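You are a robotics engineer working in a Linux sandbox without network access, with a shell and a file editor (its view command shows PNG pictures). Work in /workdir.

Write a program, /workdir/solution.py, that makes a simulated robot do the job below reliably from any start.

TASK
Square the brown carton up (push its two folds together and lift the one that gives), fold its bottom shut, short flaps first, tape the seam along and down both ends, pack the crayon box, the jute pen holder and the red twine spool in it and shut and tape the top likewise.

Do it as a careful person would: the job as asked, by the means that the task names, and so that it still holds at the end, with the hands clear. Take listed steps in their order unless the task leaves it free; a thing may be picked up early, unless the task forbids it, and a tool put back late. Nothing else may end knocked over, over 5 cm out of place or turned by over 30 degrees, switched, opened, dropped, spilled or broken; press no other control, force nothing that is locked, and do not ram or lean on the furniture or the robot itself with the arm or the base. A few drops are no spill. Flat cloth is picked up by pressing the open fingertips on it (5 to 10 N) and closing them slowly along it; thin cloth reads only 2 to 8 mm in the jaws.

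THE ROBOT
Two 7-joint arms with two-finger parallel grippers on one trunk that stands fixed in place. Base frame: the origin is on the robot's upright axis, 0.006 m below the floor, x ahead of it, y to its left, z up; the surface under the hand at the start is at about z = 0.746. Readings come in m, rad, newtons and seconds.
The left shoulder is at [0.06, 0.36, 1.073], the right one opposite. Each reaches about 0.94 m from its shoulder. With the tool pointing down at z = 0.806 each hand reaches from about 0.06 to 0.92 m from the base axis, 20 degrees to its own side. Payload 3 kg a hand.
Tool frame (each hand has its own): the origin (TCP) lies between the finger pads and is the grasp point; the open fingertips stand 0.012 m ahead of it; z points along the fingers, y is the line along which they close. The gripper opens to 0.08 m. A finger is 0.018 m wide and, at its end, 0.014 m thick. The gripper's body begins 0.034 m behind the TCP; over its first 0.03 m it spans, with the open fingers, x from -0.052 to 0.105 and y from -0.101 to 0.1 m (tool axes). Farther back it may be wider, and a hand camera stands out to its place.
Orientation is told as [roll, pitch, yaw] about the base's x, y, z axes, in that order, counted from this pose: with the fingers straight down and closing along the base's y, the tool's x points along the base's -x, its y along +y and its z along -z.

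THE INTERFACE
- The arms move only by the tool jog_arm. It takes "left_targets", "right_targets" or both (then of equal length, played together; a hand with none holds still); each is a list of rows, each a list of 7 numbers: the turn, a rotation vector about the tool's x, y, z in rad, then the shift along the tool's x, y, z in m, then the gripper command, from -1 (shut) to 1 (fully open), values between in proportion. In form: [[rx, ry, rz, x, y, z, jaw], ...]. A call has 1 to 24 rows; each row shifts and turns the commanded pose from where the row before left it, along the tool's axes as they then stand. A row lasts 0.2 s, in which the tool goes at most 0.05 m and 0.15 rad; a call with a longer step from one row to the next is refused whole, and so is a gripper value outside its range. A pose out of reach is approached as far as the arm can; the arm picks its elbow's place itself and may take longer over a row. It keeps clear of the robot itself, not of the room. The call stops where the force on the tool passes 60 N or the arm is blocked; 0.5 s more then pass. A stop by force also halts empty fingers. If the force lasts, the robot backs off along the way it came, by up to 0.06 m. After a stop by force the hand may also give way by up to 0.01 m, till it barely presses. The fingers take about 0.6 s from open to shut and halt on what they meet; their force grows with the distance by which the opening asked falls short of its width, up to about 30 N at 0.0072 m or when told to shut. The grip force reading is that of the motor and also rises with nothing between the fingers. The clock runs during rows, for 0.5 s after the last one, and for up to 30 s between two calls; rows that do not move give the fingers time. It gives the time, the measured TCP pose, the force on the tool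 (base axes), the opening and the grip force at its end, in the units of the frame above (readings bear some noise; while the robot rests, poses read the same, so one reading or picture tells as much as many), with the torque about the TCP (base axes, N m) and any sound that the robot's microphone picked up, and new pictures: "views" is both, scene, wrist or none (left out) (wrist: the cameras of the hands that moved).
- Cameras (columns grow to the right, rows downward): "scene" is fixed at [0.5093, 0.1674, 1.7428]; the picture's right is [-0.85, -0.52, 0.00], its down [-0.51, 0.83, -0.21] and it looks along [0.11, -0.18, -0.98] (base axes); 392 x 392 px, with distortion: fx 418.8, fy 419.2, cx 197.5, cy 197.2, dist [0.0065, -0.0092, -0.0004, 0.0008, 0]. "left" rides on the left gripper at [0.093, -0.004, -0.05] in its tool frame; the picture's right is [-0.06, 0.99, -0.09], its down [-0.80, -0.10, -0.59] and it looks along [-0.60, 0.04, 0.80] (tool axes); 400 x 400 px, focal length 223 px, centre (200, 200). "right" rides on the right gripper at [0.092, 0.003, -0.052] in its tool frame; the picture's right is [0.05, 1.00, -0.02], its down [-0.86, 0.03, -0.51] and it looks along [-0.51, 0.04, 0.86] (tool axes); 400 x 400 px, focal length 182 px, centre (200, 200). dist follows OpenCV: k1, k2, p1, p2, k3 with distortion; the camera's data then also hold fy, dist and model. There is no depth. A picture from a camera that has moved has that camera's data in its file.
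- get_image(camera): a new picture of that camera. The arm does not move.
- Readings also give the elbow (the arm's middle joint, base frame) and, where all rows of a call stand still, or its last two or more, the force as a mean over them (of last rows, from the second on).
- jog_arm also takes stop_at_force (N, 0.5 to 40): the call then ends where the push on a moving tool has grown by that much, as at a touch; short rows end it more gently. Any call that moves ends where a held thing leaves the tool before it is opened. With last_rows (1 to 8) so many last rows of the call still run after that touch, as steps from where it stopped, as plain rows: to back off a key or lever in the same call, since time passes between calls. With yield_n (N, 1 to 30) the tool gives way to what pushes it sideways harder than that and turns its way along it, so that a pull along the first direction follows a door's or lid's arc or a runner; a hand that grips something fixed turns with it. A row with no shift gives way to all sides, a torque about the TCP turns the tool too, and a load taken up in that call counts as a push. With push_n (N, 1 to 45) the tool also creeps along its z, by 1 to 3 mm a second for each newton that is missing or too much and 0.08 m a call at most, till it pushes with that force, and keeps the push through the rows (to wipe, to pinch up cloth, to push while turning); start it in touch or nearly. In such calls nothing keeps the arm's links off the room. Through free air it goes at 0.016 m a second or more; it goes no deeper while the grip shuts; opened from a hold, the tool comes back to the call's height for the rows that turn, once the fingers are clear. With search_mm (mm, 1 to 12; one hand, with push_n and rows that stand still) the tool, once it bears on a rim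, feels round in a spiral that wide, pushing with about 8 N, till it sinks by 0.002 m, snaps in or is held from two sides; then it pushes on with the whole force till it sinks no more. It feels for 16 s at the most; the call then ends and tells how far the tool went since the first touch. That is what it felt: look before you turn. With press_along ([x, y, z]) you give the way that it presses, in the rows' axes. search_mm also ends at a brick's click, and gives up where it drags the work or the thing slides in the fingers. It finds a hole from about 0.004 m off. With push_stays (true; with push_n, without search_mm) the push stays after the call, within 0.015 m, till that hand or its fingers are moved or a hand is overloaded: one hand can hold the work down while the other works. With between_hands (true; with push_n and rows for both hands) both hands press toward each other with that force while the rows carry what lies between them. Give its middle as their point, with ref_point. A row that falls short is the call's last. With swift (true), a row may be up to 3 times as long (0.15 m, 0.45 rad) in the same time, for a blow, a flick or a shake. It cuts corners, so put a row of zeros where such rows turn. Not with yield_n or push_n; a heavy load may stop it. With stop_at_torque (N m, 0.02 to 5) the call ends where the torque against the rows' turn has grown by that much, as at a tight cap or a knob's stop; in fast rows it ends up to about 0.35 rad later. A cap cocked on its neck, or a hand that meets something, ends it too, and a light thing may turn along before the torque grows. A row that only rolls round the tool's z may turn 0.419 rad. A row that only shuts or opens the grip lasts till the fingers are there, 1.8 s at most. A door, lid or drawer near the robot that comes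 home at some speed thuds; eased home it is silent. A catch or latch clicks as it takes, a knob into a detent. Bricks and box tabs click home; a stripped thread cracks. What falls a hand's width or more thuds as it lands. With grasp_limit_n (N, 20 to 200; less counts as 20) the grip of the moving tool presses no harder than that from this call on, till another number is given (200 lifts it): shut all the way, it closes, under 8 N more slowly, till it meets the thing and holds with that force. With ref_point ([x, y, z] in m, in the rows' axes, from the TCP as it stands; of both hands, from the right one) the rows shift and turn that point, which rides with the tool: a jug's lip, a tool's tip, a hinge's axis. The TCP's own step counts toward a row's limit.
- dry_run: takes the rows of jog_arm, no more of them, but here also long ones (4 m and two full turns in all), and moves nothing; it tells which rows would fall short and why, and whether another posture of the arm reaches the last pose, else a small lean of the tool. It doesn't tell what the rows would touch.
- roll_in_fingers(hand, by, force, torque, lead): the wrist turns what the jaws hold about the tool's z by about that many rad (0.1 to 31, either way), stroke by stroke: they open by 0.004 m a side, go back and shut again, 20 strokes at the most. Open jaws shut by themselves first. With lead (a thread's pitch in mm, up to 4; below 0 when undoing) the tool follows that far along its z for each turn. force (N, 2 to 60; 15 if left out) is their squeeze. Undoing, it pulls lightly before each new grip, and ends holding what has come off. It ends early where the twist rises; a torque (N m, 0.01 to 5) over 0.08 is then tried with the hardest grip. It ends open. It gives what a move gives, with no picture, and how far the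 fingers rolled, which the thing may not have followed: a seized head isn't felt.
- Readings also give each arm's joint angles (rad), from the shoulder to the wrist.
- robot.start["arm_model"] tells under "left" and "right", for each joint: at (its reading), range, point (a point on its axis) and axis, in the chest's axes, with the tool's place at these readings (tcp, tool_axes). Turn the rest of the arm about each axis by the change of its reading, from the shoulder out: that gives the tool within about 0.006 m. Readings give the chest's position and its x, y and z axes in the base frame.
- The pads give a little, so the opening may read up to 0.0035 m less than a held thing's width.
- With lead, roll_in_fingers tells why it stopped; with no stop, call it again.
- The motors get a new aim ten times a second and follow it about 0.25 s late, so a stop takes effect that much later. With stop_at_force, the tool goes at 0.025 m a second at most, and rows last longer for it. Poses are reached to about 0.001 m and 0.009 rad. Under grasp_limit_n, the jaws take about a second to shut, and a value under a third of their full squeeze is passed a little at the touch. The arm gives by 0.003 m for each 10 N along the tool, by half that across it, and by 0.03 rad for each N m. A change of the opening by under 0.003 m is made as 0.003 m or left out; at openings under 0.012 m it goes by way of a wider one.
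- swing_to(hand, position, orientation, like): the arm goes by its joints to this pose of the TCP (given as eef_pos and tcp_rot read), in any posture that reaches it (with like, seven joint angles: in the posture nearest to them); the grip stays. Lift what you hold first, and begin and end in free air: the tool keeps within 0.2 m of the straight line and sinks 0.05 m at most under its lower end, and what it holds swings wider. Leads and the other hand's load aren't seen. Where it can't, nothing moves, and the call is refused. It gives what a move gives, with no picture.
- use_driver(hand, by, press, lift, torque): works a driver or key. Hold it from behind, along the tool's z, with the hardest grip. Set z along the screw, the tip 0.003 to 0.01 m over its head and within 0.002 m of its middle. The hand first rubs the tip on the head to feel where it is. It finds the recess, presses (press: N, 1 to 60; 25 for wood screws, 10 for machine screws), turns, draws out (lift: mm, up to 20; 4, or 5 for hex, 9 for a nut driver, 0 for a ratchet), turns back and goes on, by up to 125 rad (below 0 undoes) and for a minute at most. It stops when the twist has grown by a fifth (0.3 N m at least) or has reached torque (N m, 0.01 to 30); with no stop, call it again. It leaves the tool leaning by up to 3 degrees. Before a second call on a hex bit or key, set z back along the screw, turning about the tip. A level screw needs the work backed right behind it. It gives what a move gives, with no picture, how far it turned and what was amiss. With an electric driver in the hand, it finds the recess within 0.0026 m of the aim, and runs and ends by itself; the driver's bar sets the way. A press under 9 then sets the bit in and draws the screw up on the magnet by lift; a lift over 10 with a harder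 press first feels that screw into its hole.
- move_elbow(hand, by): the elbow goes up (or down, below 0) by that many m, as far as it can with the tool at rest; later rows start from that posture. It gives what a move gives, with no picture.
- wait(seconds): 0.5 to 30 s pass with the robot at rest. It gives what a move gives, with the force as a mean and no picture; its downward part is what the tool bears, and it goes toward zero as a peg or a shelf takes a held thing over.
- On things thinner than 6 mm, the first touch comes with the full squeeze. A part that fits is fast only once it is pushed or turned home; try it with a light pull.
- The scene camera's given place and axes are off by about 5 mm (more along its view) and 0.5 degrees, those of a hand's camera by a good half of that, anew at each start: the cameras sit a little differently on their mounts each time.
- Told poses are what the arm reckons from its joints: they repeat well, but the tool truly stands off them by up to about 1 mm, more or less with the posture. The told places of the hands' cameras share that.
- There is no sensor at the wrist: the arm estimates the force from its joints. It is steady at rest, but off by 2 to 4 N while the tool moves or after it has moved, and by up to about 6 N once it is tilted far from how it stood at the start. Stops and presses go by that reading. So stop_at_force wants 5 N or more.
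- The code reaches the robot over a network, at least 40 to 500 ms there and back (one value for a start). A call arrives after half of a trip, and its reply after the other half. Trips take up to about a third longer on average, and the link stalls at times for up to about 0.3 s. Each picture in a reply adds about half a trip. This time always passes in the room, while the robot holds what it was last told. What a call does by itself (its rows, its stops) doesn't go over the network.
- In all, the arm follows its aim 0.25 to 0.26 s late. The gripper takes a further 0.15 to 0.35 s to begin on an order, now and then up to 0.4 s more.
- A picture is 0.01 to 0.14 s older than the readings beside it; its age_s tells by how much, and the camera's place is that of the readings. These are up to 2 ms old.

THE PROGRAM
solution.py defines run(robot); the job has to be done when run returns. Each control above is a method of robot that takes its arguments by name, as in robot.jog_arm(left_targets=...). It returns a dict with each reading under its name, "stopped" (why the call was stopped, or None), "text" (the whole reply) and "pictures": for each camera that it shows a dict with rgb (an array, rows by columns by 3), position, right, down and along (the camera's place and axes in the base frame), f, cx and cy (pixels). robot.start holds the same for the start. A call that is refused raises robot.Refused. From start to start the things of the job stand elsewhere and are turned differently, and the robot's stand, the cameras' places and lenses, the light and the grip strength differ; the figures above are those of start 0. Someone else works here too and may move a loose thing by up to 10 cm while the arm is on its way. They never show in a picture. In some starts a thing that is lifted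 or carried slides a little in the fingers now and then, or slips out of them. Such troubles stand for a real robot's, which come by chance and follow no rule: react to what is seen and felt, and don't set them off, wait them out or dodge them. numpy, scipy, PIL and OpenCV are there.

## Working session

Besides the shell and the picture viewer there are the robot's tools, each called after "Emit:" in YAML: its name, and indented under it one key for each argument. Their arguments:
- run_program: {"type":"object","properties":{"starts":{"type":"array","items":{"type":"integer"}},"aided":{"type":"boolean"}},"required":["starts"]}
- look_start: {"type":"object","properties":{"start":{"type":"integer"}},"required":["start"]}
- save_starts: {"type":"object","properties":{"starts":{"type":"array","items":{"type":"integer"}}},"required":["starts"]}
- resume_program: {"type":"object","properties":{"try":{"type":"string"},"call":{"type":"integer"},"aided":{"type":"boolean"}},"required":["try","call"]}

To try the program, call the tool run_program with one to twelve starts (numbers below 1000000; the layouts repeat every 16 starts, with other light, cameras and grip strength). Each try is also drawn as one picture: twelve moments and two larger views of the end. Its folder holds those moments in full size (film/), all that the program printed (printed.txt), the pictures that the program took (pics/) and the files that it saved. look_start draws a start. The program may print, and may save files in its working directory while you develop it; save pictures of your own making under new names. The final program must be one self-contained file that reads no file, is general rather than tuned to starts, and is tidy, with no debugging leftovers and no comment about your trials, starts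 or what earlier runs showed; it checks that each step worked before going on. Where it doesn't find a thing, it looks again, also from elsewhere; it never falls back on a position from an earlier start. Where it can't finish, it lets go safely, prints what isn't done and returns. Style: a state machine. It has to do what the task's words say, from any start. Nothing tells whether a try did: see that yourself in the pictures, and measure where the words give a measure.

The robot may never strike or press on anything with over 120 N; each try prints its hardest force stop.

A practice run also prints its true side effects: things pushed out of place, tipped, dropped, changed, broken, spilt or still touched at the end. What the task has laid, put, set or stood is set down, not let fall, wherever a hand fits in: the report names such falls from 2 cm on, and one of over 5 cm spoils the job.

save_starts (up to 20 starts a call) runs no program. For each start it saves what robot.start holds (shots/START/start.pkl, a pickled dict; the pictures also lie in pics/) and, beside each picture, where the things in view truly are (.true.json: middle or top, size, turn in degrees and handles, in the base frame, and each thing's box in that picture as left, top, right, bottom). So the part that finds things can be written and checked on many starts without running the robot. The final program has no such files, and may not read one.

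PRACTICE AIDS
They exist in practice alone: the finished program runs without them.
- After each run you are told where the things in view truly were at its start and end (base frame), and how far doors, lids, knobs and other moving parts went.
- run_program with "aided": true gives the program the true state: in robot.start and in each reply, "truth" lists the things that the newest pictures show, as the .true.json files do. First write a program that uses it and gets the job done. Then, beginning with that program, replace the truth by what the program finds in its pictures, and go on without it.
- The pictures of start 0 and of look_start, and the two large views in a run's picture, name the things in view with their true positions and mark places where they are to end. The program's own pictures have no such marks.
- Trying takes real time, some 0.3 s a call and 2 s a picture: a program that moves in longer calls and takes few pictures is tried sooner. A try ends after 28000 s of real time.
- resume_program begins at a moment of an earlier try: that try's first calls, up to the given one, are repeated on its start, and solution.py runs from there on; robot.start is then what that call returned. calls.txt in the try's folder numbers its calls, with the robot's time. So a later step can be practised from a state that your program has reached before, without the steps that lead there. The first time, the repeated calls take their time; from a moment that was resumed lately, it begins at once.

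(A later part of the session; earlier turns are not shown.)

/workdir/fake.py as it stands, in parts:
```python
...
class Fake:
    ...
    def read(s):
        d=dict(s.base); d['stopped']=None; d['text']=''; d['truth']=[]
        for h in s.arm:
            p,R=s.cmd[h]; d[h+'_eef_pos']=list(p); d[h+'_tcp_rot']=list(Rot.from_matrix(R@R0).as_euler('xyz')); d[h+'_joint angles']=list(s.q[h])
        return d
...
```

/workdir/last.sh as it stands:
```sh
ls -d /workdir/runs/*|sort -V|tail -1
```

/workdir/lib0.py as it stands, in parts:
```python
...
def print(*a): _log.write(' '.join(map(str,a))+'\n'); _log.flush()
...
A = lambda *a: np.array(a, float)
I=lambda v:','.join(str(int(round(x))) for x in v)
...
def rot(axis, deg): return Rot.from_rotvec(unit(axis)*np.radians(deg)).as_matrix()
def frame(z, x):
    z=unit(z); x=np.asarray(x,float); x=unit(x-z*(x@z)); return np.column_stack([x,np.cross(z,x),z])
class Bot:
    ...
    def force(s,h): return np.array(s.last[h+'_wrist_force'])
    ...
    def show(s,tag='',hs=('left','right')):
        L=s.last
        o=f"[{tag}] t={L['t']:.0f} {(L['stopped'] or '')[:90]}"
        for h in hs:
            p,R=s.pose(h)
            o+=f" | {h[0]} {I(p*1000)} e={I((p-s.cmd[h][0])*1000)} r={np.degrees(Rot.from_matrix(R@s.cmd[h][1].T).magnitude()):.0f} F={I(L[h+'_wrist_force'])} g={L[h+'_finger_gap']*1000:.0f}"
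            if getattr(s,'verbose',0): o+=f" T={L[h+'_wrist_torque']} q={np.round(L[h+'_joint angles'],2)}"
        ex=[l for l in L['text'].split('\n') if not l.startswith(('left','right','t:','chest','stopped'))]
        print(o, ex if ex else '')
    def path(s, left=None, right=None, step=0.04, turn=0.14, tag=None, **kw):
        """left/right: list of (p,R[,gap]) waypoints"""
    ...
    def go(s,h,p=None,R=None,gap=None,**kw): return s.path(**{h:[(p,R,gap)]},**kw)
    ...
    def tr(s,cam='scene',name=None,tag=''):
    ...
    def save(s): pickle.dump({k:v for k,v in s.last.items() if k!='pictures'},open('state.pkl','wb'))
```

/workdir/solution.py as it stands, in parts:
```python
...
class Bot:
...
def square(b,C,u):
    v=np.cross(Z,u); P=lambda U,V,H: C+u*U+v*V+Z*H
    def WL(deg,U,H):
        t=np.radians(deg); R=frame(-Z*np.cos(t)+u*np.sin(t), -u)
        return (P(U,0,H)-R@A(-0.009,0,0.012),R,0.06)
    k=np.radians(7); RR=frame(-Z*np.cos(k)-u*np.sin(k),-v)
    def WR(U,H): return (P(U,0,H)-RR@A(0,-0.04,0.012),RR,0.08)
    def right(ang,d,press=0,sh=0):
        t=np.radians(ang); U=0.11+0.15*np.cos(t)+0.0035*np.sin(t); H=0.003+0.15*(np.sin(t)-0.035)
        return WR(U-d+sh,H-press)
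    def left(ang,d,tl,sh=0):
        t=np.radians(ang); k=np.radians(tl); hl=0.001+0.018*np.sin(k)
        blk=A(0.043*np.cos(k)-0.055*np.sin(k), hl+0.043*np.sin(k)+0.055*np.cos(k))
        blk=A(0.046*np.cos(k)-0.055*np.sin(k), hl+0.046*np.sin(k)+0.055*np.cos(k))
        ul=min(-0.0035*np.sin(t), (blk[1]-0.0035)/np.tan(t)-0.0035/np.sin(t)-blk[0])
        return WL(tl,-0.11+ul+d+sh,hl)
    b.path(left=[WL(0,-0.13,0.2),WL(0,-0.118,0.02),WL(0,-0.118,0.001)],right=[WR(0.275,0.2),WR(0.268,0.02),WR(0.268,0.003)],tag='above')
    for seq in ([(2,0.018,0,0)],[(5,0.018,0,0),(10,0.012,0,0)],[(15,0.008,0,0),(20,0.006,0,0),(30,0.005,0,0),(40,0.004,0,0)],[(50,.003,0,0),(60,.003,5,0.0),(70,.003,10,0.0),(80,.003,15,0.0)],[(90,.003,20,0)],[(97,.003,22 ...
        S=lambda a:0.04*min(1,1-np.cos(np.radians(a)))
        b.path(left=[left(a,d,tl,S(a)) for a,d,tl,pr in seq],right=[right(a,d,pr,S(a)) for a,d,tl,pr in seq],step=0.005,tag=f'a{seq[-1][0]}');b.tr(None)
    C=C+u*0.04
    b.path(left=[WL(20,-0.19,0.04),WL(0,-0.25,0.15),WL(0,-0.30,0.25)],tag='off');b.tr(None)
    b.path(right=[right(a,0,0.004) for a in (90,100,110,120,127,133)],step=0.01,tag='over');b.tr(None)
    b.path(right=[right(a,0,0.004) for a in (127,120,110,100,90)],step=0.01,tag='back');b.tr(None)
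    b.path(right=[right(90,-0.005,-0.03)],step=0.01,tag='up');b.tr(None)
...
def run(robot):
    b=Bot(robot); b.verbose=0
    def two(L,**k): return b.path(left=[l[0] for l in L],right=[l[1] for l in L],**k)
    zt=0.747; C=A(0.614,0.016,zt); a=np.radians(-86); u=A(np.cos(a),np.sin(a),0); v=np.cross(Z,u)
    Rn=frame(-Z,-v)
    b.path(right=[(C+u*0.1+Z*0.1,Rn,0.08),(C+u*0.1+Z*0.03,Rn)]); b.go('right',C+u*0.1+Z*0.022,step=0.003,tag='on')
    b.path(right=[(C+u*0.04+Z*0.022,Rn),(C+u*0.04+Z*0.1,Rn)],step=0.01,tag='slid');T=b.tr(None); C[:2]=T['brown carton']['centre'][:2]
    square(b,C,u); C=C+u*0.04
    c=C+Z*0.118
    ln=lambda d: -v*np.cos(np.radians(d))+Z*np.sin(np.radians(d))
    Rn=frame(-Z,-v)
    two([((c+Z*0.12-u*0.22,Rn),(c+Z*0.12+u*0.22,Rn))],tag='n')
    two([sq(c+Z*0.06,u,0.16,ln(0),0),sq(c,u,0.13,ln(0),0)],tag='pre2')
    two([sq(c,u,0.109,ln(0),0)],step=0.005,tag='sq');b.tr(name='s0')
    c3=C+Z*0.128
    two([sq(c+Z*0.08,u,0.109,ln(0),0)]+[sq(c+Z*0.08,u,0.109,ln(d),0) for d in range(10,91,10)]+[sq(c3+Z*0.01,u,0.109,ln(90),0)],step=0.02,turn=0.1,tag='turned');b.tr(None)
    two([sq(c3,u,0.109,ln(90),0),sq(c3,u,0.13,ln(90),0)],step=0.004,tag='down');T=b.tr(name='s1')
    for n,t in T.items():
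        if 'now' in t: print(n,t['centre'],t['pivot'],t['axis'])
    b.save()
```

```bash
cd /workdir && cut -c1-330 $(./last.sh)/log.txt
```

```text
[on] t=4  | r 621,-84,772 e=0,0,3 r=0 F=-2,-2,6 g=80 
[slid] t=7  | r 617,-24,848 e=0,0,1 r=0 F=0,-1,-2 g=80 
 T  LW=2 RW=2 carton:617,42,749 yaw -88.0 tilt 0
[above] t=12  | l 608,168,760 e=-1,0,0 r=0 F=1,0,0 g=60 | r 633,-187,767 e=0,0,1 r=0 F=0,0,-1 g=80 
[a2] t=14  | l 609,160,760 e=-1,17,0 r=2 F=-7,37,7 g=60 | r 635,-179,767 e=4,-17,0 r=1 F=4,-36,1 g=80 
 T  LW=2 RW=2 carton:618,41,749 yaw -88.0 tilt 0
[a10] t=15  | l 609,160,760 e=0,11,0 r=2 F=-6,25,6 g=60 | r 635,-178,789 e=3,-12,2 r=1 F=5,-24,-2 g=80 
 T  LW=2 RW=2 carton:618,41,756 yaw -88.0 tilt 4
[a40] t=19  | l 609,161,760 e=0,12,0 r=1 F=-5,25,4 g=60 | r 635,-165,862 e=5,-13,4 r=1 F=3,-28,5 g=80 
 T  LW=2 RW=2 carton:618,45,777 yaw -88.0 tilt 15
[a80] t=23 stopped in row 18 (right hand): the force on the tool passed its limit at 67 N (the readin | l 609,170,760 e=-1,21,-1 r=6 F=0,2,2 g=60 | r 639,-130,918 e=13,-41,9 r=3 F=1,-2,2 g=80 ['stops so far: 1, the hardest at 67 N']
 T  LW=2 RW=2 carton:620,60,798 yaw -86.0 tilt 27
[a90] t=27  | l 608,166,761 e=-1,17,-1 r=2 F=-7,36,0 g=60 | r 632,-81,929 e=8,-11,17 r=3 F=3,-31,27 g=80 ['stops so far: 1, the hardest at 67 N']
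 T  LW=41 RW=41 carton:621,48,785 yaw -86.0 tilt 19
[a97] t=28 stopped in row 4 (right hand): the force on the tool passed its limit at 66 N (the reading | l 610,169,761 e=1,13,-1 r=2 F=1,4,3 g=60 | r 635,-73,933 e=12,-22,25 r=4 F=0,-4,0 g=80 ['stops so far: 2, the hardest at 67 N']
 T  LW=43 RW=43 carton:623,50,785 yaw -86.0 tilt 19
[off] t=31  | l 599,310,1008 e=0,-1,-1 r=0 F=0,1,1 g=60 ['stops so far: 2, the hardest at 67 N']
 T  LW=24 RW=24 carton:621,76,792 yaw -86.0 tilt 24
[over] t=35  | r 618,29,866 e=0,-1,-1 r=0 F=-1,-2,0 g=80 ['stops so far: 2, the hardest at 67 N']
 T  LW=14 RW=14 carton:604,210,777 yaw -87.0 tilt 15
[back] t=38  | r 625,-74,907 e=0,-1,-1 r=0 F=0,0,0 g=80 ['stops so far: 2, the hardest at 67 N']
 T  LW=7 RW=7 carton:605,206,749 yaw -87.0 tilt 0
[up] t=40  | r 625,-78,941 e=0,0,0 r=1 F=0,1,-1 g=80 ['stops so far: 2, the hardest at 67 N']
 T  LW=7 RW=7 carton:605,206,749 yaw -87.0 tilt 0
[n] t=43  | l 605,220,984 e=0,-2,-1 r=0 F=0,1,0 g=60 | r 634,-218,986 e=-1,-1,1 r=1 F=0,1,-2 g=80 ['stops so far: 2, the hardest at 67 N']
[pre2] t=46  | l 610,142,865 e=0,-2,0 r=1 F=1,1,3 g=30 | r 629,-140,865 e=0,0,0 r=1 F=-1,-1,-2 g=30 ['stops so far: 2, the hardest at 67 N']
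[sq] t=48  | l 610,121,865 e=-1,-2,0 r=1 F=2,0,2 g=30 | r 628,-119,865 e=-1,-1,0 r=1 F=0,-2,-3 g=30 ['stops so far: 2, the hardest at 67 N']
 T s0 LW=4 carton:605,206,749 yaw -87.0 tilt 0
[turned] t=55  | l 611,121,885 e=-1,-2,0 r=0 F=1,0,0 g=30 | r 628,-119,885 e=0,-1,0 r=1 F=0,-1,-2 g=30 ['stops so far: 2, the hardest at 67 N']
 T  LW=5 carton:605,206,749 yaw -87.0 tilt 0
[down] t=58  | l 609,142,874 e=0,-2,-1 r=0 F=2,-1,2 g=30 | r 630,-140,875 e=0,-1,0 r=1 F=0,0,-2 g=30 ['stops so far: 2, the hardest at 67 N']
 T s1 LW=5 carton:605,206,749 yaw -87.0 tilt 0
back wall [0.614, 0.057, 0.767] [0.62, -0.053, 0.765] [-1.0, -0.06, 0.0]
left wall [0.603, 0.242, 0.76] [0.607, 0.167, 0.765] [-1.0, -0.06, 0.0]
back top flap [0.705, 0.062, 0.767] [0.667, 0.06, 0.767] [-0.06, 1.0, 0.0]
back bottom flap [0.522, 0.052, 0.767] [0.561, 0.054, 0.767] [0.06, -1.0, 0.0]
front top flap [0.696, 0.211, 0.749] [0.658, 0.209, 0.749] [0.06, -1.0, 0.0]
front bottom flap [0.514, 0.201, 0.749] [0.552, 0.203, 0.749] [-0.06, 1.0, 0.0]
left top flap [0.69, 0.247, 0.759] [0.652, 0.244, 0.76] [-0.06, 0.99, -0.09]
left bottom flap [0.515, 0.236, 0.76] [0.554, 0.239, 0.76] [0.06, -0.99, 0.09]
```

```bash
cd /workdir && cp e1.py e_stand.py && cat > e1.py <<'E'
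def run(robot):
    b=Bot(robot); b.names=()
    zt=0.747; C=A(0.614,0.016,zt); a=np.radians(-86); u=A(np.cos(a),np.sin(a),0); v=np.cross(Z,u)
    Rn=frame(-Z,-v)
    def T():
        t=b.last['truth']; t=t['things'] if isinstance(t,dict) else t
        return {x['name']:x for x in t}
    b.path(right=[(C+u*0.075+Z*0.1,Rn,0.08),(C+u*0.075+Z*0.03,Rn)]); b.go('right',C+u*0.075+Z*0.022,step=0.003)
    b.path(right=[(C+u*0.02+Z*0.022,Rn),(C+u*0.02+Z*0.022,Rn),(C+u*0.02+Z*0.022,Rn)],step=0.005,tag='slid');b.go('right',C+Z*0.1+u*0.1)
    def side(s,deg):
        t=np.radians(deg); return frame(-Z*np.cos(t)-s*u*np.sin(t), s*u),A(-0.009,0,0.012)
    def pad(deg):
        k=np.radians(deg); return frame(-Z*np.cos(k)-u*np.sin(k),-v),A(0,-0.04,0.012)
    def diag(deg):
        return rot(v,deg)@rot(u,-12)@rot(Z,45)@frame(-Z,-v),A(-0.009,-0.04,0.012)
    cfgs=[('s0/s0',0,0.001,0,'s',0,0.001,0.008),('open/s0',0,0.001,0.06,'s',0,0.001,0.008),('s0/s-10',0,0.001,0,'s',-10,0.001,0.008),('s0/s10',0,0.001,0,'s',10,0.004,0.008),
      ('s0/s15hi',0,0.001,0,'s',15,0.008,0.008),('s0/p7',0,0.001,0,'p',7,0.003,0.008),('s0/p7hi',0,0.001,0,'p',7,0.008,0.008),('s0/p4hi',0,0.001,0,'p',4.5,0.008,0.008),('s0/d0',0,0.001,0,'d',0,0.004,0.008),('s5/s0',5,0.002,0,'s',0,0.001,0.008),('s0/s0 nolift',0,0.001,0,'s',0,0.001,0.002),('s0/s0 hilift',0,0.001,0,'s',0,0.001,0.02)]
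    for name,ll,hl,gl,kind,lr,hr,lift in cfgs:
        t=T()['brown carton']; C[:2]=t['centre'][:2]; a=np.radians(t['yaw']); u=A(np.cos(a),np.sin(a),0); v=np.cross(Z,u)
        RL,eL=side(-1,ll); RR,eR={'s':lambda d:side(1,d),'p':pad,'d':diag}[kind](lr); gr=0 if kind=='s' else 0.08
        WL=lambda d,H:(C+u*(-0.11+d)+Z*H-RL@eL,RL,gl); WR=lambda d,H:(C+u*(0.26-d)+Z*H-RR@eR,RR,gr)
        b.path(left=[WL(-0.01,0.06),WL(-0.008,hl+0.01),WL(-0.008,hl)],right=[WR(-0.01,0.06),WR(-0.008,hr+0.01),WR(-0.008,hr)])
        b.path(left=[WL(0.004,hl),WL(0.004,hl)],right=[WR(0.004,hr),WR(0.004,hr+lift)],step=0.004)
        o=''
        for d in range(6,27,3):
            b.path(left=[WL(d/1000,hl)],right=[WR(d/1000,hr+lift)],step=0.002); t=T(); th=t['brown carton left wall']['now']
            o+=f" {b.force('right')@u:.0f}N:{th:.1f}/{t['brown carton']['tilt']}"
            if th>3.5 or b.force('right')@u>48: break
        print(name,I(C*1000),o)
        b.path(left=[WL(-0.01,hl),WL(-0.01,0.06)],right=[WR(-0.01,hr+lift),WR(-0.01,0.06)],step=0.01)
        print('   rest',T()['brown carton left wall']['now'])
        b.path(right=[(C+u*0.075+Z*0.08,Rn,0.08),(C+u*0.075+Z*0.035,Rn)]); b.path(right=[(C+u*0.075+Z*0.023,Rn)]*3+[(C+u*0.075+Z*0.05,Rn)],step=0.005)
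        print('   flat',T()['brown carton left wall']['now'])
E
cat lib0.py e1.py > solution.py
```

```text
(no output)
```

Emit:
run_program:
  starts: [1]
  aided: true

```text
start 1: the program ran to its end; ended at 241 s after 126 calls; force stops 1, the hardest at 60 N; side effects: none; picture: runs/019_start1/film.png
truly, at the start (base frame, m): brown carton middle [0.614, 0.016, 0.749], turned -86.0 degrees; crayon box middle [0.757, 0.284, 0.76], turned -97.0 degrees; brown carton inside top [0.567, 0.013, 0.825], turned -86.0 degrees; jute pen holder middle [0.503, 0.285, 0.783], turned 88.0 degrees; red twine spool middle [0.667, 0.366, 0.768], turned -141.0 degrees; brown carton back bottom flap middle [0.534, -0.14, 0.758], turned to 0.0 degrees (shut 90.0, open 0.0); brown carton front bottom flap middle [0.523, 0.01, 0.749], turned to 0.0 degrees (shut 90.0, open 0.0); brown carton left bottom flap middle [0.524, 0.045, 0.755], turned to 0.0 degrees (shut 90.0, open 0.0); brown carton right bottom flap middle [0.54, -0.174, 0.751], turned to -0.0 degrees (shut 90.0, open 0.0); brown carton back wall middle [0.625, -0.133, 0.758], turned to 178.0 degrees (shut 90.0, open 0.0); brown carton left wall middle [0.611, 0.051, 0.755], turned to 2.0 degrees (shut 90.0, open 0.0); brown carton right wall middle [0.627, -0.168, 0.751], turned to 2.0 degrees (shut 90.0, open 0.0); brown carton back top flap middle [0.716, -0.127, 0.758], turned to 0.0 degrees (shut 90.0, open 0.0); brown carton front top flap middle [0.705, 0.023, 0.749], turned to 0.0 degrees (shut 90.0, open 0.0); brown carton left top flap middle [0.699, 0.058, 0.755], turned to 0.0 degrees (shut 90.0, open 0.0); brown carton right top flap middle [0.714, -0.162, 0.751], turned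 to -0.0 degrees (shut 90.0, open 0.0)
truly, at the end (base frame, m): brown carton middle [0.618, -0.017, 0.749], turned -87.0 degrees; crayon box middle [0.757, 0.284, 0.76], turned -97.0 degrees; jute pen holder middle [0.503, 0.285, 0.783], turned 88.0 degrees; red twine spool middle [0.667, 0.366, 0.768], turned -141.0 degrees; brown carton back wall middle [0.626, -0.167, 0.758], turned to 178.0 degrees (shut 90.0, open 0.0); brown carton left wall middle [0.616, 0.018, 0.755], turned to 2.0 degrees (shut 90.0, open 0.0); brown carton right wall middle [0.627, -0.202, 0.751], turned to 2.0 degrees (shut 90.0, open 0.0); brown carton back bottom flap middle [0.534, -0.172, 0.758], turned to 0.3 degrees (shut 90.0, open 0.0); brown carton back top flap middle [0.717, -0.162, 0.758], turned to 0.1 degrees (shut 90.0, open 0.0); brown carton front bottom flap middle [0.527, -0.022, 0.749], turned to 0.0 degrees (shut 90.0, open 0.0); brown carton front top flap middle [0.709, -0.013, 0.749], turned to 0.0 degrees (shut 90.0, open 0.0); brown carton left bottom flap middle [0.529, 0.013, 0.755], turned to 0.0 degrees (shut 90.0, open 0.0); brown carton left top flap middle [0.703, 0.022, 0.755], turned to 0.0 degrees (shut 90.0, open 0.0); brown carton right bottom flap middle [0.54, -0.207, 0.751], turned to -0.0 degrees (shut 90.0, open 0.0); brown carton right top flap middle [0.715, -0.198, 0.751], turned to -0.0 degrees (shut 90.0, open 0.0); red tape gun middle [0.59, -0.375, 0.776], turned -30.0 degrees
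truly, parts that move: brown carton back bottom flap turns from 90 (shut) to 0 (open) degrees: 0 at the start, 0 to 0.3 on the way, 0.3 at the end; brown carton front bottom flap turns from 90 (shut) to 0 (open) degrees: 0 at the start, 0 to 0 on the way, 0 at the end; brown carton left bottom flap turns from 90 (shut) to 0 (open) degrees: 0 at the start, 0 to 0 on the way, 0 at the end; brown carton right bottom flap turns from 90 (shut) to 0 (open) degrees: -0 at the start, -0 to -0 on the way, -0 at the end; brown carton back wall turns from 90 (shut) to 0 (open) degrees: 178 at the start, 173.8 to 178 on the way, 178 at the end; brown carton left wall turns from 90 (shut) to 0 (open) degrees: 2 at the start, 2 to 6.2 on the way, 2 at the end; brown carton right wall turns from 90 (shut) to 0 (open) degrees: 2 at the start, 2 to 6.2 on the way, 2 at the end; brown carton back top flap turns from 90 (shut) to 0 (open) degrees: 0 at the start, 0 to 0.1 on the way, 0.1 at the end
```

```bash
cd /workdir && cut -c1-330 $(./last.sh)/log.txt
```

```text
[slid] t=7  | r 615,-4,772 e=0,-1,2 r=0 F=-1,-6,5 g=80 
s0/s0 614,26,747  11N:2.0/0 16N:2.6/0 23N:2.6/0 30N:2.6/0 34N:2.5/0 41N:2.7/0 45N:2.6/0
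   rest 2.0
   flat 2.0
open/s0 613,26,747  10N:2.0/0 16N:2.0/0 24N:3.0/0 30N:3.1/0 35N:3.1/0 40N:3.2/0 46N:3.2/0
   rest 2.0
   flat 2.0
s0/s-10 614,25,747  13N:2.0/1 18N:2.0/1 24N:2.0/1 29N:4.8/0
   rest 2.0
   flat 2.0
s0/s10 614,25,747  3N:2.0/0 5N:2.0/0 2N:2.0/0 4N:2.0/1 4N:2.0/1 3N:2.0/1 3N:2.0/1
   rest 2.0
   flat 2.0
s0/s15hi 615,1,747  3N:2.0/0 4N:2.0/0 4N:2.0/0 4N:2.0/0 2N:2.0/0 2N:2.0/0 5N:2.0/0
   rest 2.0
   flat 2.0
[STOP] t=119 stopped in row 8 (right hand): the force on the tool passed its limit at 60 N (the reading | l 613,105,767 e=0,0,7 r=0 F=2,-1,0 g=0 | r 634,-251,777 e=2,-1,11 r=0 F=-2,1,0 g=80 ['stops so far: 1, the hardest at 60 N']
s0/p7 620,-21,747  12N:2.0/0 17N:2.8/0 24N:3.0/0 31N:2.9/0 37N:2.9/0 41N:2.8/0 46N:2.8/0
   rest 2.0
   flat 2.0
s0/p7hi 619,-20,747  13N:2.1/1 17N:4.0/0
   rest 2.0
   flat 2.0
s0/p4hi 619,-20,747  10N:3.3/0 18N:4.4/0
   rest 2.0
   flat 2.0
s0/d0 619,-20,747  11N:2.0/1 17N:2.0/1 23N:5.3/0
   rest 2.0
   flat 2.0
s5/s0 619,-19,747  13N:2.0/0 19N:2.1/0 24N:2.2/0 30N:2.3/0 35N:2.2/0 42N:2.3/0 47N:2.2/0
   rest 2.0
   flat 2.0
s0/s0 nolift 617,-18,747  13N:2.0/0 19N:2.0/0 22N:2.0/0 28N:2.0/0 34N:2.0/0 40N:2.0/0 46N:2.0/0
   rest 2.0
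   flat 2.0
s0/s0 hilift 617,-18,747  12N:2.0/1 16N:6.2/0
   rest 2.0
   flat 2.0
```

```bash
cd /workdir
python3 - <<'E'
s=open('e_stand.py').read()
s=s.replace("k=np.radians(7); RR","k=np.radians(4.5); RR").replace("H=0.003+0.15*","H=0.008+0.15*").replace("WR(0.268,0.003)","WR(0.268,0.008)").replace("R,0.06)","R,0.04)")
s=s.replace("[(2,0.018,0,0)],[(5,0.018,0,0),(10,0.012,0,0)]","[(2,0.01,0,0),(4,0.014,0,0),(7,0.016,0,0),(10,0.012,0,0)]")
s=s.replace("C[:2]=T['brown carton']['centre'][:2]","C[:2]=T['brown carton']['centre'][:2]; a=np.radians(T['brown carton']['yaw']); u=A(np.cos(a),np.sin(a),0); v=np.cross(Z,u)")
s=s.replace("(C+u*0.1+Z*0.1,Rn,0.08),(C+u*0.1+Z*0.03,Rn)]); b.go('right',C+u*0.1+Z*0.022","(C+u*0.06+Z*0.1,Rn,0.08),(C+u*0.06+Z*0.03,Rn)]); b.go('right',C+u*0.06+Z*0.022").replace("(C+u*0.04+Z*0.022,Rn),(C+u*0.04+Z*0.1,Rn)]","(C+u*0.06+Z*0.1,Rn)]")
# push it left by the fold instead of dragging
s=s.replace("""    b.path(right=[(C+u*0.06+Z*0.1,Rn,0.08),(C+u*0.06+Z*0.03,Rn)]); b.go('right',C+u*0.06+Z*0.022,step=0.003,tag='on')
    b.path(right=[(C+u*0.06+Z*0.1,Rn)],step=0.01""","""    Ri=frame(-Z,-u)
    b.path(right=[(C+u*0.28+Z*0.12,Ri,0.05),(C+u*0.28+Z*0.014,Ri)])
    b.path(right=[(C+u*0.229+Z*0.014,Ri),(C+u*0.24+Z*0.014,Ri),(C+u*0.24+Z*0.1,Ri)],step=0.01""")
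open('e1.py','w').write(s)
s=open('lib0.py').read()
s=s.replace("'chest','stopped'))","'chest','stop'))")
open('lib0.py','w').write(s)
E
cat lib0.py e1.py > solution.py; sed -n 28,42p e1.py
```

```text
    return (pt-R@A(0.009*np.sign(deg),0,0.012),R,gap)
def sq(c,ax,half,lean,deg=25,gap=0.03): return press(c-ax*half,-ax,lean,deg,gap),press(c+ax*half,ax,lean,deg,gap)
def run(robot):
    b=Bot(robot); b.verbose=0
    def two(L,**k): return b.path(left=[l[0] for l in L],right=[l[1] for l in L],**k)
    zt=0.747; C=A(0.614,0.016,zt); a=np.radians(-86); u=A(np.cos(a),np.sin(a),0); v=np.cross(Z,u)
    Rn=frame(-Z,-v)
    Ri=frame(-Z,-u)
    b.path(right=[(C+u*0.28+Z*0.12,Ri,0.05),(C+u*0.28+Z*0.014,Ri)])
    b.path(right=[(C+u*0.229+Z*0.014,Ri),(C+u*0.24+Z*0.014,Ri),(C+u*0.24+Z*0.1,Ri)],step=0.01,tag='slid');T=b.tr(None); C[:2]=T['brown carton']['centre'][:2]; a=np.radians(T['brown carton']['yaw']); u=A(np.cos(a),np.sin(a),0); v=np.cross(Z,u)
    square(b,C,u); C=C+u*0.04
    c=C+Z*0.118
    ln=lambda d: -v*np.cos(np.radians(d))+Z*np.sin(np.radians(d))
    Rn=frame(-Z,-v)
    two([((c+Z*0.12-u*0.22,Rn),(c+Z*0.12+u*0.22,Rn))],tag='n')
```

Emit:
run_program:
  starts: [1]
  aided: true

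```text
start 1: the program ran to its end; ended at 56 s after 20 calls; force stops 0; side effects: none; picture: runs/020_start1/film.png
truly, at the start (base frame, m): brown carton middle [0.614, 0.016, 0.749], turned -86.0 degrees; crayon box middle [0.757, 0.284, 0.76], turned -97.0 degrees; brown carton inside top [0.567, 0.013, 0.825], turned -86.0 degrees; jute pen holder middle [0.503, 0.285, 0.783], turned 88.0 degrees; red twine spool middle [0.667, 0.366, 0.768], turned -141.0 degrees; brown carton back bottom flap middle [0.534, -0.14, 0.758], turned to 0.0 degrees (shut 90.0, open 0.0); brown carton front bottom flap middle [0.523, 0.01, 0.749], turned to 0.0 degrees (shut 90.0, open 0.0); brown carton left bottom flap middle [0.524, 0.045, 0.755], turned to 0.0 degrees (shut 90.0, open 0.0); brown carton right bottom flap middle [0.54, -0.174, 0.751], turned to -0.0 degrees (shut 90.0, open 0.0); brown carton back wall middle [0.625, -0.133, 0.758], turned to 178.0 degrees (shut 90.0, open 0.0); brown carton left wall middle [0.611, 0.051, 0.755], turned to 2.0 degrees (shut 90.0, open 0.0); brown carton right wall middle [0.627, -0.168, 0.751], turned to 2.0 degrees (shut 90.0, open 0.0); brown carton back top flap middle [0.716, -0.127, 0.758], turned to 0.0 degrees (shut 90.0, open 0.0); brown carton front top flap middle [0.705, 0.023, 0.749], turned to 0.0 degrees (shut 90.0, open 0.0); brown carton left top flap middle [0.699, 0.058, 0.755], turned to 0.0 degrees (shut 90.0, open 0.0); brown carton right top flap middle [0.714, -0.162, 0.751], turned to -0.0 degrees (shut 90.0, open 0.0)
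truly, at the end (base frame, m): brown carton middle [0.487, 0.008, 0.876], turned -91.0 degrees; crayon box middle [0.757, 0.284, 0.76], turned -97.0 degrees; brown carton inside top [0.564, 0.006, 0.923], turned -91.0 degrees; jute pen holder middle [0.503, 0.285, 0.783], turned 88.0 degrees; red twine spool middle [0.667, 0.366, 0.768], turned -141.0 degrees; brown carton left wall middle [0.566, 0.122, 0.876], turned to 92.8 degrees (shut 90.0, open 0.0); brown carton right wall middle [0.562, -0.102, 0.876], turned to 92.8 degrees (shut 90.0, open 0.0); brown carton left top flap middle [0.566, 0.122, 0.789], turned to 0.0 degrees (shut 90.0, open 0.0); brown carton left bottom flap middle [0.566, 0.122, 0.963], turned to 0.0 degrees (shut 90.0, open 0.0); brown carton right top flap middle [0.561, -0.102, 0.789], turned to -0.0 degrees (shut 90.0, open 0.0); brown carton right bottom flap middle [0.561, -0.102, 0.963], turned to -0.0 degrees (shut 90.0, open 0.0); brown carton back wall middle [0.641, 0.012, 0.876], turned to 87.2 degrees (shut 90.0, open 0.0); brown carton back top flap middle [0.641, 0.012, 0.785], turned to 0.0 degrees (shut 90.0, open 0.0); brown carton back bottom flap middle [0.641, 0.012, 0.967], turned to 0.0 degrees (shut 90.0, open 0.0); brown carton front top flap middle [0.487, 0.008, 0.785], turned to 0.3 degrees (shut 90.0, open 0.0); brown carton front bottom flap middle [0.487, 0.008, 0.967], turned to 0.0 degrees (shut 90.0, open 0.0)
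truly, parts that move: brown carton back bottom flap turns from 90 (shut) to 0 (open) degrees: 0 at the start, 0 to 0 on the way, 0 at the end; brown carton front bottom flap turns from 90 (shut) to 0 (open) degrees: 0 at the start, 0 to 0 on the way, 0 at the end; brown carton left bottom flap turns from 90 (shut) to 0 (open) degrees: 0 at the start, 0 to 0 on the way, 0 at the end; brown carton right bottom flap turns from 90 (shut) to 0 (open) degrees: -0 at the start, -0 to -0 on the way, -0 at the end; brown carton back wall turns from 90 (shut) to 0 (open) degrees: 178 at the start, 46.1 to 178 on the way, 87.2 at the end; brown carton left wall turns from 90 (shut) to 0 (open) degrees: 2 at the start, 2 to 133.9 on the way, 92.8 at the end; brown carton right wall turns from 90 (shut) to 0 (open) degrees: 2 at the start, 2 to 133.9 on the way, 92.8 at the end; brown carton back top flap turns from 90 (shut) to 0 (open) degrees: 0 at the start, 0 to 0 on the way, 0 at the end
```

```bash
cd /workdir && cut -c1-330 $(./last.sh)/log.txt
```

```text
[slid] t=8  | r 631,-224,847 e=0,0,0 r=0 F=1,0,-1 g=50 
 T  LW=2 RW=2 carton:611,55,749 yaw -86.0 tilt 0
[above] t=12  | l 602,181,760 e=0,-1,-1 r=0 F=1,1,1 g=40 | r 627,-173,771 e=0,0,1 r=0 F=-1,-1,0 g=80 
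[a10] t=15  | l 604,173,760 e=1,11,-1 r=1 F=-2,23,3 g=40 | r 628,-163,791 e=2,-11,0 r=1 F=1,-22,1 g=80 
 T  LW=10 RW=10 carton:611,54,749 yaw -86.0 tilt 0
[a40] t=19  | l 603,165,759 e=0,3,-1 r=0 F=0,5,1 g=40 | r 624,-140,862 e=0,-2,0 r=0 F=1,-5,-1 g=80 
 T  LW=40 RW=40 carton:611,45,749 yaw -86.0 tilt 0
[a80] t=23  | l 605,165,764 e=1,3,2 r=1 F=-2,9,4 g=40 | r 620,-79,911 e=0,-4,-1 r=1 F=1,-9,-1 g=80 
 T  LW=71 RW=71 carton:612,38,750 yaw -86.0 tilt 1
[a90] t=25  | l 604,165,764 e=1,3,1 r=1 F=-3,8,4 g=40 | r 620,-60,914 e=1,-3,-1 r=1 F=1,-8,0 g=80 
 T  LW=83 RW=83 carton:613,28,749 yaw -86.0 tilt 0
[a97] t=26  | l 604,172,763 e=0,3,0 r=1 F=-2,8,1 g=40 | r 619,-40,915 e=1,-2,4 r=1 F=0,-8,8 g=80 
 T  LW=91 RW=91 carton:613,28,749 yaw -86.0 tilt 0
[off] t=29  | l 592,323,1009 e=-1,0,0 r=0 F=1,0,1 g=40 
 T  LW=92 RW=92 carton:613,28,749 yaw -86.0 tilt 0
[over] t=33  | r 611,44,871 e=0,1,1 r=0 F=1,0,2 g=80 
 T  LW=134 RW=134 carton:613,27,749 yaw -86.0 tilt 0
[back] t=36  | r 619,-60,913 e=0,-1,2 r=1 F=-2,0,6 g=80 
 T  LW=92 RW=92 carton:613,27,749 yaw -86.0 tilt 0
[up] t=37  | r 619,-64,944 e=-1,0,-1 r=0 F=1,0,-2 g=80 
 T  LW=75 RW=75 carton:613,27,749 yaw -86.0 tilt 0
[n] t=41  | l 598,235,985 e=0,0,0 r=0 F=1,1,-1 g=40 | r 629,-204,984 e=0,0,-1 r=0 F=0,0,0 g=80 
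[pre2] t=44  | l 603,156,865 e=-1,-1,0 r=0 F=1,0,2 g=30 | r 624,-128,878 e=1,-1,12 r=2 F=-8,-11,34 g=36 
[sq] t=46  | l 605,142,865 e=-1,6,0 r=1 F=-2,12,3 g=30 | r 624,-111,881 e=1,-5,16 r=1 F=-12,-20,42 g=36 
 T s0 LW=84 carton:614,28,749 yaw -86.0 tilt 0
[turned] t=53  | l 606,140,884 e=1,4,-1 r=0 F=2,8,1 g=30 | r 624,-110,884 e=2,-4,-1 r=0 F=-2,-9,-3 g=30 
 T  LW=95 carton:488,7,883 yaw -91.0 tilt 90
[down] t=55  | l 604,156,875 e=0,0,0 r=0 F=1,-1,1 g=30 | r 624,-126,875 e=1,0,0 r=0 F=-1,1,-4 g=30 
 T s1 LW=93 RW=93 carton:487,8,876 yaw -91.0 tilt 90
left wall [0.566, 0.122, 0.876] [0.641, 0.122, 0.876] [0.0, 0.0, 1.0]
right wall [0.562, -0.102, 0.876] [0.486, -0.102, 0.876] [0.0, 0.0, 1.0]
left top flap [0.566, 0.122, 0.789] [0.566, 0.122, 0.827] [-1.0, -0.03, 0.0]
left bottom flap [0.566, 0.122, 0.963] [0.566, 0.122, 0.925] [1.0, 0.03, 0.0]
right bottom flap [0.561, -0.102, 0.963] [0.561, -0.102, 0.925] [-1.0, -0.03, 0.0]
back wall [0.641, 0.012, 0.876] [0.636, -0.098, 0.876] [0.0, 0.0, 1.0]
back top flap [0.641, 0.012, 0.785] [0.641, 0.012, 0.823] [0.02, 1.0, 0.0]
back bottom flap [0.641, 0.012, 0.967] [0.641, 0.012, 0.929] [-0.02, -1.0, 0.0]
front top flap [0.487, 0.008, 0.785] [0.487, 0.008, 0.823] [-0.02, -1.0, 0.0]
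front bottom flap [0.487, 0.008, 0.967] [0.487, 0.008, 0.929] [0.02, 1.0, 0.0]
```

```bash
cd /workdir && cp e1.py e_stand.py
cat > e1.py <<'E'
def tips(gap,which=(-1,1)):
    return np.array([[x,s*y,0.012] for s in which for x in(-0.009,0.009) for y in(gap/2,gap/2+0.014)])
def touch(R,gap,pt,m,finger=0):
    """TCP so that fingertip `finger` (+-1, 0: both) is over pt and just touches the plane with normal m"""
    T=tips(gap,(finger,) if finger else (-1,1))@R.T; c=T.mean(0)
    return (pt-c+m*((c-T)@m).max(),R,gap)
def run(robot):
    b=Bot(robot)
    def two(L,**k): return b.path(left=[l[0] for l in L],right=[l[1] for l in L],**k)
    zt=0.747; c=A(0.564,0.010,0.925); a=np.radians(-91); u=A(np.cos(a),np.sin(a),0); v=np.cross(Z,u)
    def short(s,th,r,al,off=0,be=25,gap=0.03):
        n=s*u; t=np.radians(th); k=np.radians(al)
        R=rot(u,-be)@frame(-Z*np.cos(k)-n*np.sin(k),-v)
        d=Z*np.cos(t)-n*np.sin(t); m=n*np.cos(t)+Z*np.sin(t)
        return touch(R,gap,c+n*0.112-v*0.035+d*r+m*(0.002+off),m,s)
    S=lambda *a,**k:(short(-1,*a,**k),short(1,*a,**k))
    print(S(0,0.05,35)[0][1])
    two([((b.cmd['left'][0]-u*0.03+Z*0.1,None),(b.cmd['right'][0]+u*0.03+Z*0.1,None)),S(0,0.07,45,0.04),S(0,0.055,40,0.01)],tag='pre');b.tr(None)
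    two([S(0,0.055,40),S(15,0.054,40),S(30,0.052,38),S(45,0.05,35)],step=0.006,tag='45');b.tr(None)
    two([S(30,0.052,38),S(15,0.054,40),S(0,0.055,40)],step=0.006,tag='0');b.tr(None)
    two([S(15,0.054,40),S(30,0.052,38),S(45,0.05,35),S(60,0.046,32),S(75,0.042,28),S(90,0.036,25)],step=0.006,tag='90');b.tr(name='s0')
    two([S(75,0.042,28),S(60,0.046,32),S(45,0.05,35),S(30,0.052,38)],step=0.006,tag='30');b.tr(None)
    two([S(45,0.05,35),S(60,0.046,32),S(75,0.042,28),S(90,0.036,25),S(105,0.034,22),S(120,0.034,20),S(135,0.034,20)],step=0.006,tag='135');b.tr(name='s1')
    two([S(120,0.034,20),S(105,0.034,22),S(90,0.036,25),S(90,0.03,25,0.1)],step=0.006,tag='up');b.tr(name='s2')
    b.save()
E
cat lib0.py e1.py > solution.py;  python3 fake.py 1 runs/020_start1/state.pkl 2>/dev/null; head -3 log.txt
```

```text
 1 | l [0.53 0.16 0.98] err 0 marg 0.84(q4) q6min 1.20 low 0.91 q=[-0.3  0.2  0.5  2.2  0.7  1.2 -0.1] | r [ 0.52 -0.14  0.98] err 0 marg 0.81(q4) q6min 1.17 low 0.91 q=[-0.1  0.2  0.3  2.2  0.8  1.2 -0.1]
 2 | l [0.53 0.12 0.96] err 0 marg 0.86(q4) q6min 1.12 low 1.04 q=[-0.2  0.2  0.5  2.1  0.7  1.1  0. ] | r [ 0.53 -0.1   0.96] err 0 marg 0.84(q4) q6min 1.10 low 1.04 q=[0.  0.2 0.3 2.1 0.7 1.1 0. ]
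 3 | l [0.53 0.15 0.98] err 0 marg 0.87(q4) q6min 1.13 low 1.04 q=[-0.2  0.2  0.4  2.2  0.8  1.2 -0.1] | r [ 0.52 -0.13  0.98] err 0 marg 0.84(q4) q6min 1.11 low 1.04 q=[-0.   0.2  0.3  2.2  0.8  1.2 -0.1]
 4 | l [0.53 0.11 0.93] err 0 marg 0.87(q4) q6min 1.10 low 1.02 q=[0.  0.3 0.3 2.1 0.5 1.1 0.1] | r [ 0.53 -0.09  0.93] err 0 marg 0.85(q4) q6min 1.08 low 1.02 q=[0.1 0.3 0.2 2.1 0.6 1.1 0.1]
 5 | l [0.53 0.13 0.97] err 0 marg 0.89(q4) q6min 1.11 low 1.02 q=[-0.1  0.2  0.3  2.1  0.8  1.2 -0.1] | r [ 0.53 -0.11  0.97] err 0 marg 0.87(q4) q6min 1.08 low 1.02 q=[ 0.1  0.2  0.2  2.2  0.8  1.1 -0. ]
 6 | l [0.53 0.12 0.91] err 0 marg 0.89(q4) q6min 1.09 low 1.00 q=[0.1 0.3 0.2 2.1 0.4 1.1 0.1] | r [ 0.53 -0.09  0.91] err 0 marg 0.88(q4) q6min 1.07 low 1.00 q=[0.2 0.3 0.2 2.1 0.5 1.1 0.2]
 7 | l [0.53 0.12 1.03] err 0 marg 0.96(q4) q6min 1.10 low 1.00 q=[0.1 0.1 0.2 2.  0.5 1.3 0.2] | r [ 0.53 -0.1   1.03] err 0 marg 0.95(q4) q6min 1.07 low 1.00 q=[0.2 0.1 0.2 2.  0.6 1.3 0.2]
[[-0.9062 -0.2281 -0.3561]
 [ 0.0158  0.8233 -0.5674]
 [ 0.4226 -0.5198 -0.7424]]
```

Emit:
resume_program:
  try: "020_start1"
  call: 20
  aided: true

```text
start 1: the program ran to its end; ended at 78 s after 10 calls; force stops 2, the hardest at 65 N; side effects: carton right is still touched; carton left bottom is still touched; carton right bottom is still touched; picture: runs/021_start1/film.png
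truly, at the start (base frame, m): brown carton middle [0.614, 0.016, 0.749], turned -86.0 degrees; crayon box middle [0.757, 0.284, 0.76], turned -97.0 degrees; brown carton inside top [0.567, 0.013, 0.825], turned -86.0 degrees; jute pen holder middle [0.503, 0.285, 0.783], turned 88.0 degrees; red twine spool middle [0.667, 0.366, 0.768], turned -141.0 degrees; brown carton back bottom flap middle [0.534, -0.14, 0.758], turned to 0.0 degrees (shut 90.0, open 0.0); brown carton front bottom flap middle [0.523, 0.01, 0.749], turned to 0.0 degrees (shut 90.0, open 0.0); brown carton left bottom flap middle [0.524, 0.045, 0.755], turned to 0.0 degrees (shut 90.0, open 0.0); brown carton right bottom flap middle [0.54, -0.174, 0.751], turned to -0.0 degrees (shut 90.0, open 0.0); brown carton back wall middle [0.625, -0.133, 0.758], turned to 178.0 degrees (shut 90.0, open 0.0); brown carton left wall middle [0.611, 0.051, 0.755], turned to 2.0 degrees (shut 90.0, open 0.0); brown carton right wall middle [0.627, -0.168, 0.751], turned to 2.0 degrees (shut 90.0, open 0.0); brown carton back top flap middle [0.716, -0.127, 0.758], turned to 0.0 degrees (shut 90.0, open 0.0); brown carton front top flap middle [0.705, 0.023, 0.749], turned to 0.0 degrees (shut 90.0, open 0.0); brown carton left top flap middle [0.699, 0.058, 0.755], turned to 0.0 degrees (shut 90.0, open 0.0); brown carton right top flap middle [0.714, -0.162, 0.751], turned to -0.0 degrees (shut 90.0, open 0.0)
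truly, at the end (base frame, m): brown carton middle [0.497, 0.015, 0.876], turned -92.0 degrees; crayon box middle [0.757, 0.284, 0.76], turned -97.0 degrees; brown carton inside top [0.574, 0.012, 0.923], turned -92.0 degrees; jute pen holder middle [0.503, 0.285, 0.783], turned 88.0 degrees; red twine spool middle [0.667, 0.366, 0.768], turned -141.0 degrees; brown carton left bottom flap middle [0.575, 0.084, 0.937], turned to 71.7 degrees (shut 90.0, open 0.0); brown carton right bottom flap middle [0.572, -0.066, 0.934], turned to 76.8 degrees (shut 90.0, open 0.0); brown carton right wall middle [0.569, -0.103, 0.876], turned to 87.2 degrees (shut 90.0, open 0.0); brown carton left wall middle [0.578, 0.12, 0.876], turned to 87.2 degrees (shut 90.0, open 0.0); brown carton front bottom flap middle [0.496, 0.015, 0.967], turned to -1.3 degrees (shut 90.0, open 0.0); brown carton back bottom flap middle [0.651, 0.002, 0.967], turned to -1.2 degrees (shut 90.0, open 0.0); brown carton right top flap middle [0.569, -0.103, 0.788], turned to -0.0 degrees (shut 90.0, open 0.0); brown carton back wall middle [0.65, 0.002, 0.876], turned to 92.8 degrees (shut 90.0, open 0.0); brown carton left top flap middle [0.578, 0.12, 0.788], turned to 0.0 degrees (shut 90.0, open 0.0); brown carton front top flap middle [0.498, 0.015, 0.785], turned to 1.0 degrees (shut 90.0, open 0.0); brown carton back top flap middle [0.646, 0.002, 0.785], turned to 5.7 degrees (shut 90.0, open 0.0)
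truly, parts that move: brown carton back bottom flap turns from 90 (shut) to 0 (open) degrees: 0 at the start, -1.4 to 0 on the way, -1.2 at the end; brown carton front bottom flap turns from 90 (shut) to 0 (open) degrees: 0 at the start, -1.3 to 0 on the way, -1.3 at the end; brown carton left bottom flap turns from 90 (shut) to 0 (open) degrees: 0 at the start, 0 to 72 on the way, 71.7 at the end; brown carton right bottom flap turns from 90 (shut) to 0 (open) degrees: -0 at the start, -0 to 76.8 on the way, 76.8 at the end; brown carton back wall turns from 90 (shut) to 0 (open) degrees: 178 at the start, 46.1 to 178 on the way, 92.8 at the end; brown carton left wall turns from 90 (shut) to 0 (open) degrees: 2 at the start, 2 to 133.9 on the way, 87.2 at the end; brown carton right wall turns from 90 (shut) to 0 (open) degrees: 2 at the start, 2 to 133.9 on the way, 87.2 at the end; brown carton back top flap turns from 90 (shut) to 0 (open) degrees: 0 at the start, 0 to 6.2 on the way, 5.7 at the end
```

```bash
cd /workdir && cut -c1-330 $(./last.sh)/log.txt; ls $(./last.sh) $(./last.sh)/film
```

```text
[[-0.9062 -0.2281 -0.3561]
 [ 0.0158  0.8233 -0.5674]
 [ 0.4226 -0.5198 -0.7424]]
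[pre] t=59  | l 529,164,976 e=0,-1,1 r=0 F=1,0,2 g=30 | r 524,-144,976 e=-1,-1,0 r=0 F=-1,-2,-3 g=30 
 T  LW=93 RW=93 carton:487,8,876 yaw -91.0 tilt 90
[45] t=62  | l 530,117,964 e=0,0,2 r=1 F=1,4,5 g=30 | r 526,-96,964 e=0,-1,2 r=1 F=-1,-2,3 g=30 
 T  LB=43 RB=41 BT=1 LW=90 RW=90 carton:488,12,876 yaw -91.0 tilt 90
[0] t=65  | l 529,154,975 e=-1,-1,0 r=0 F=2,0,-1 g=30 | r 525,-134,976 e=0,-1,0 r=0 F=0,2,-2 g=30 
 T  LB=19 RB=18 FT=1 LW=89 RW=89 carton:486,13,876 yaw -91.0 tilt 90
[90] t=68  | l 534,109,948 e=2,-2,13 r=1 F=-1,-6,34 g=28 | r 530,-90,947 e=2,0,12 r=1 F=0,2,25 g=29 
 T s0 LB=68 RB=68 BT=4 FT=-2 LW=88 RW=88 carton:490,13,876 yaw -92.0 tilt 90
[30] t=72  | l 529,128,970 e=0,1,0 r=0 F=1,0,2 g=30 | r 525,-106,969 e=-1,-1,0 r=0 F=1,1,-3 g=30 
 T  LB=34 RB=34 BT=1 LW=87 RW=87 carton:487,15,876 yaw -92.0 tilt 90
[135] t=75 stopped in row 15 (left hand): the force on the tool passed its limit at 60 N (the reading | l 539,109,948 e=6,-7,36 r=2 F=1,2,6 g=30 | r 535,-92,944 e=6,2,32 r=2 F=-1,-3,2 g=30 
 T s1 BB=-1 FB=-1 LB=70 RB=72 BT=6 LW=87 RW=87 carton:495,15,876 yaw -92.0 tilt 90
[up] t=77 stopped in row 6 (left hand): the force on the tool passed its limit at 65 N (the readings | l 541,110,947 e=9,-7,-76 r=6 F=3,2,5 g=30 | r 536,-92,942 e=9,4,-81 r=4 F=-6,-4,7 g=30 
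 T s2 BB=-1 FB=-1 LB=72 RB=77 BT=6 FT=1 LW=87 RW=87 carton:497,15,876 yaw -92.0 tilt 90
/workdir/runs/021_start1:
calls.txt
film
film.png
log.txt
pics
printed.txt
s0.pkl
s0.png
s1.pkl
s1.png
s2.pkl
s2.png
solution.py
state.pkl

/workdir/runs/021_start1/film:
00_0s.png
01_8s.png
02_23s.png
03_29s.png
04_36s.png
05_52s.png
06_56s.png
07_68s.png
08_69s.png
09_75s.png
10_78s.png
11_78s.png
```

```bash
cd /workdir && R=$(./last.sh); python3 -c "
from PIL import Image
i=Image.open('$R/film.png'); print(i.size); print(Image.open('$R/film/09_75s.png').size)"; cat > endv.py <<'E'
import sys,subprocess
from PIL import Image
R=sys.argv[1] if len(sys.argv)>1 else subprocess.check_output('./last.sh',shell=True).decode().strip()
i=Image.open(R+'/film.png'); w,h=i.size
i.crop((0,int(h*0.6),w,h)).save('v/a.png')
E
python3 endv.py
```

```text
(1280, 1000)
(640, 400)
```

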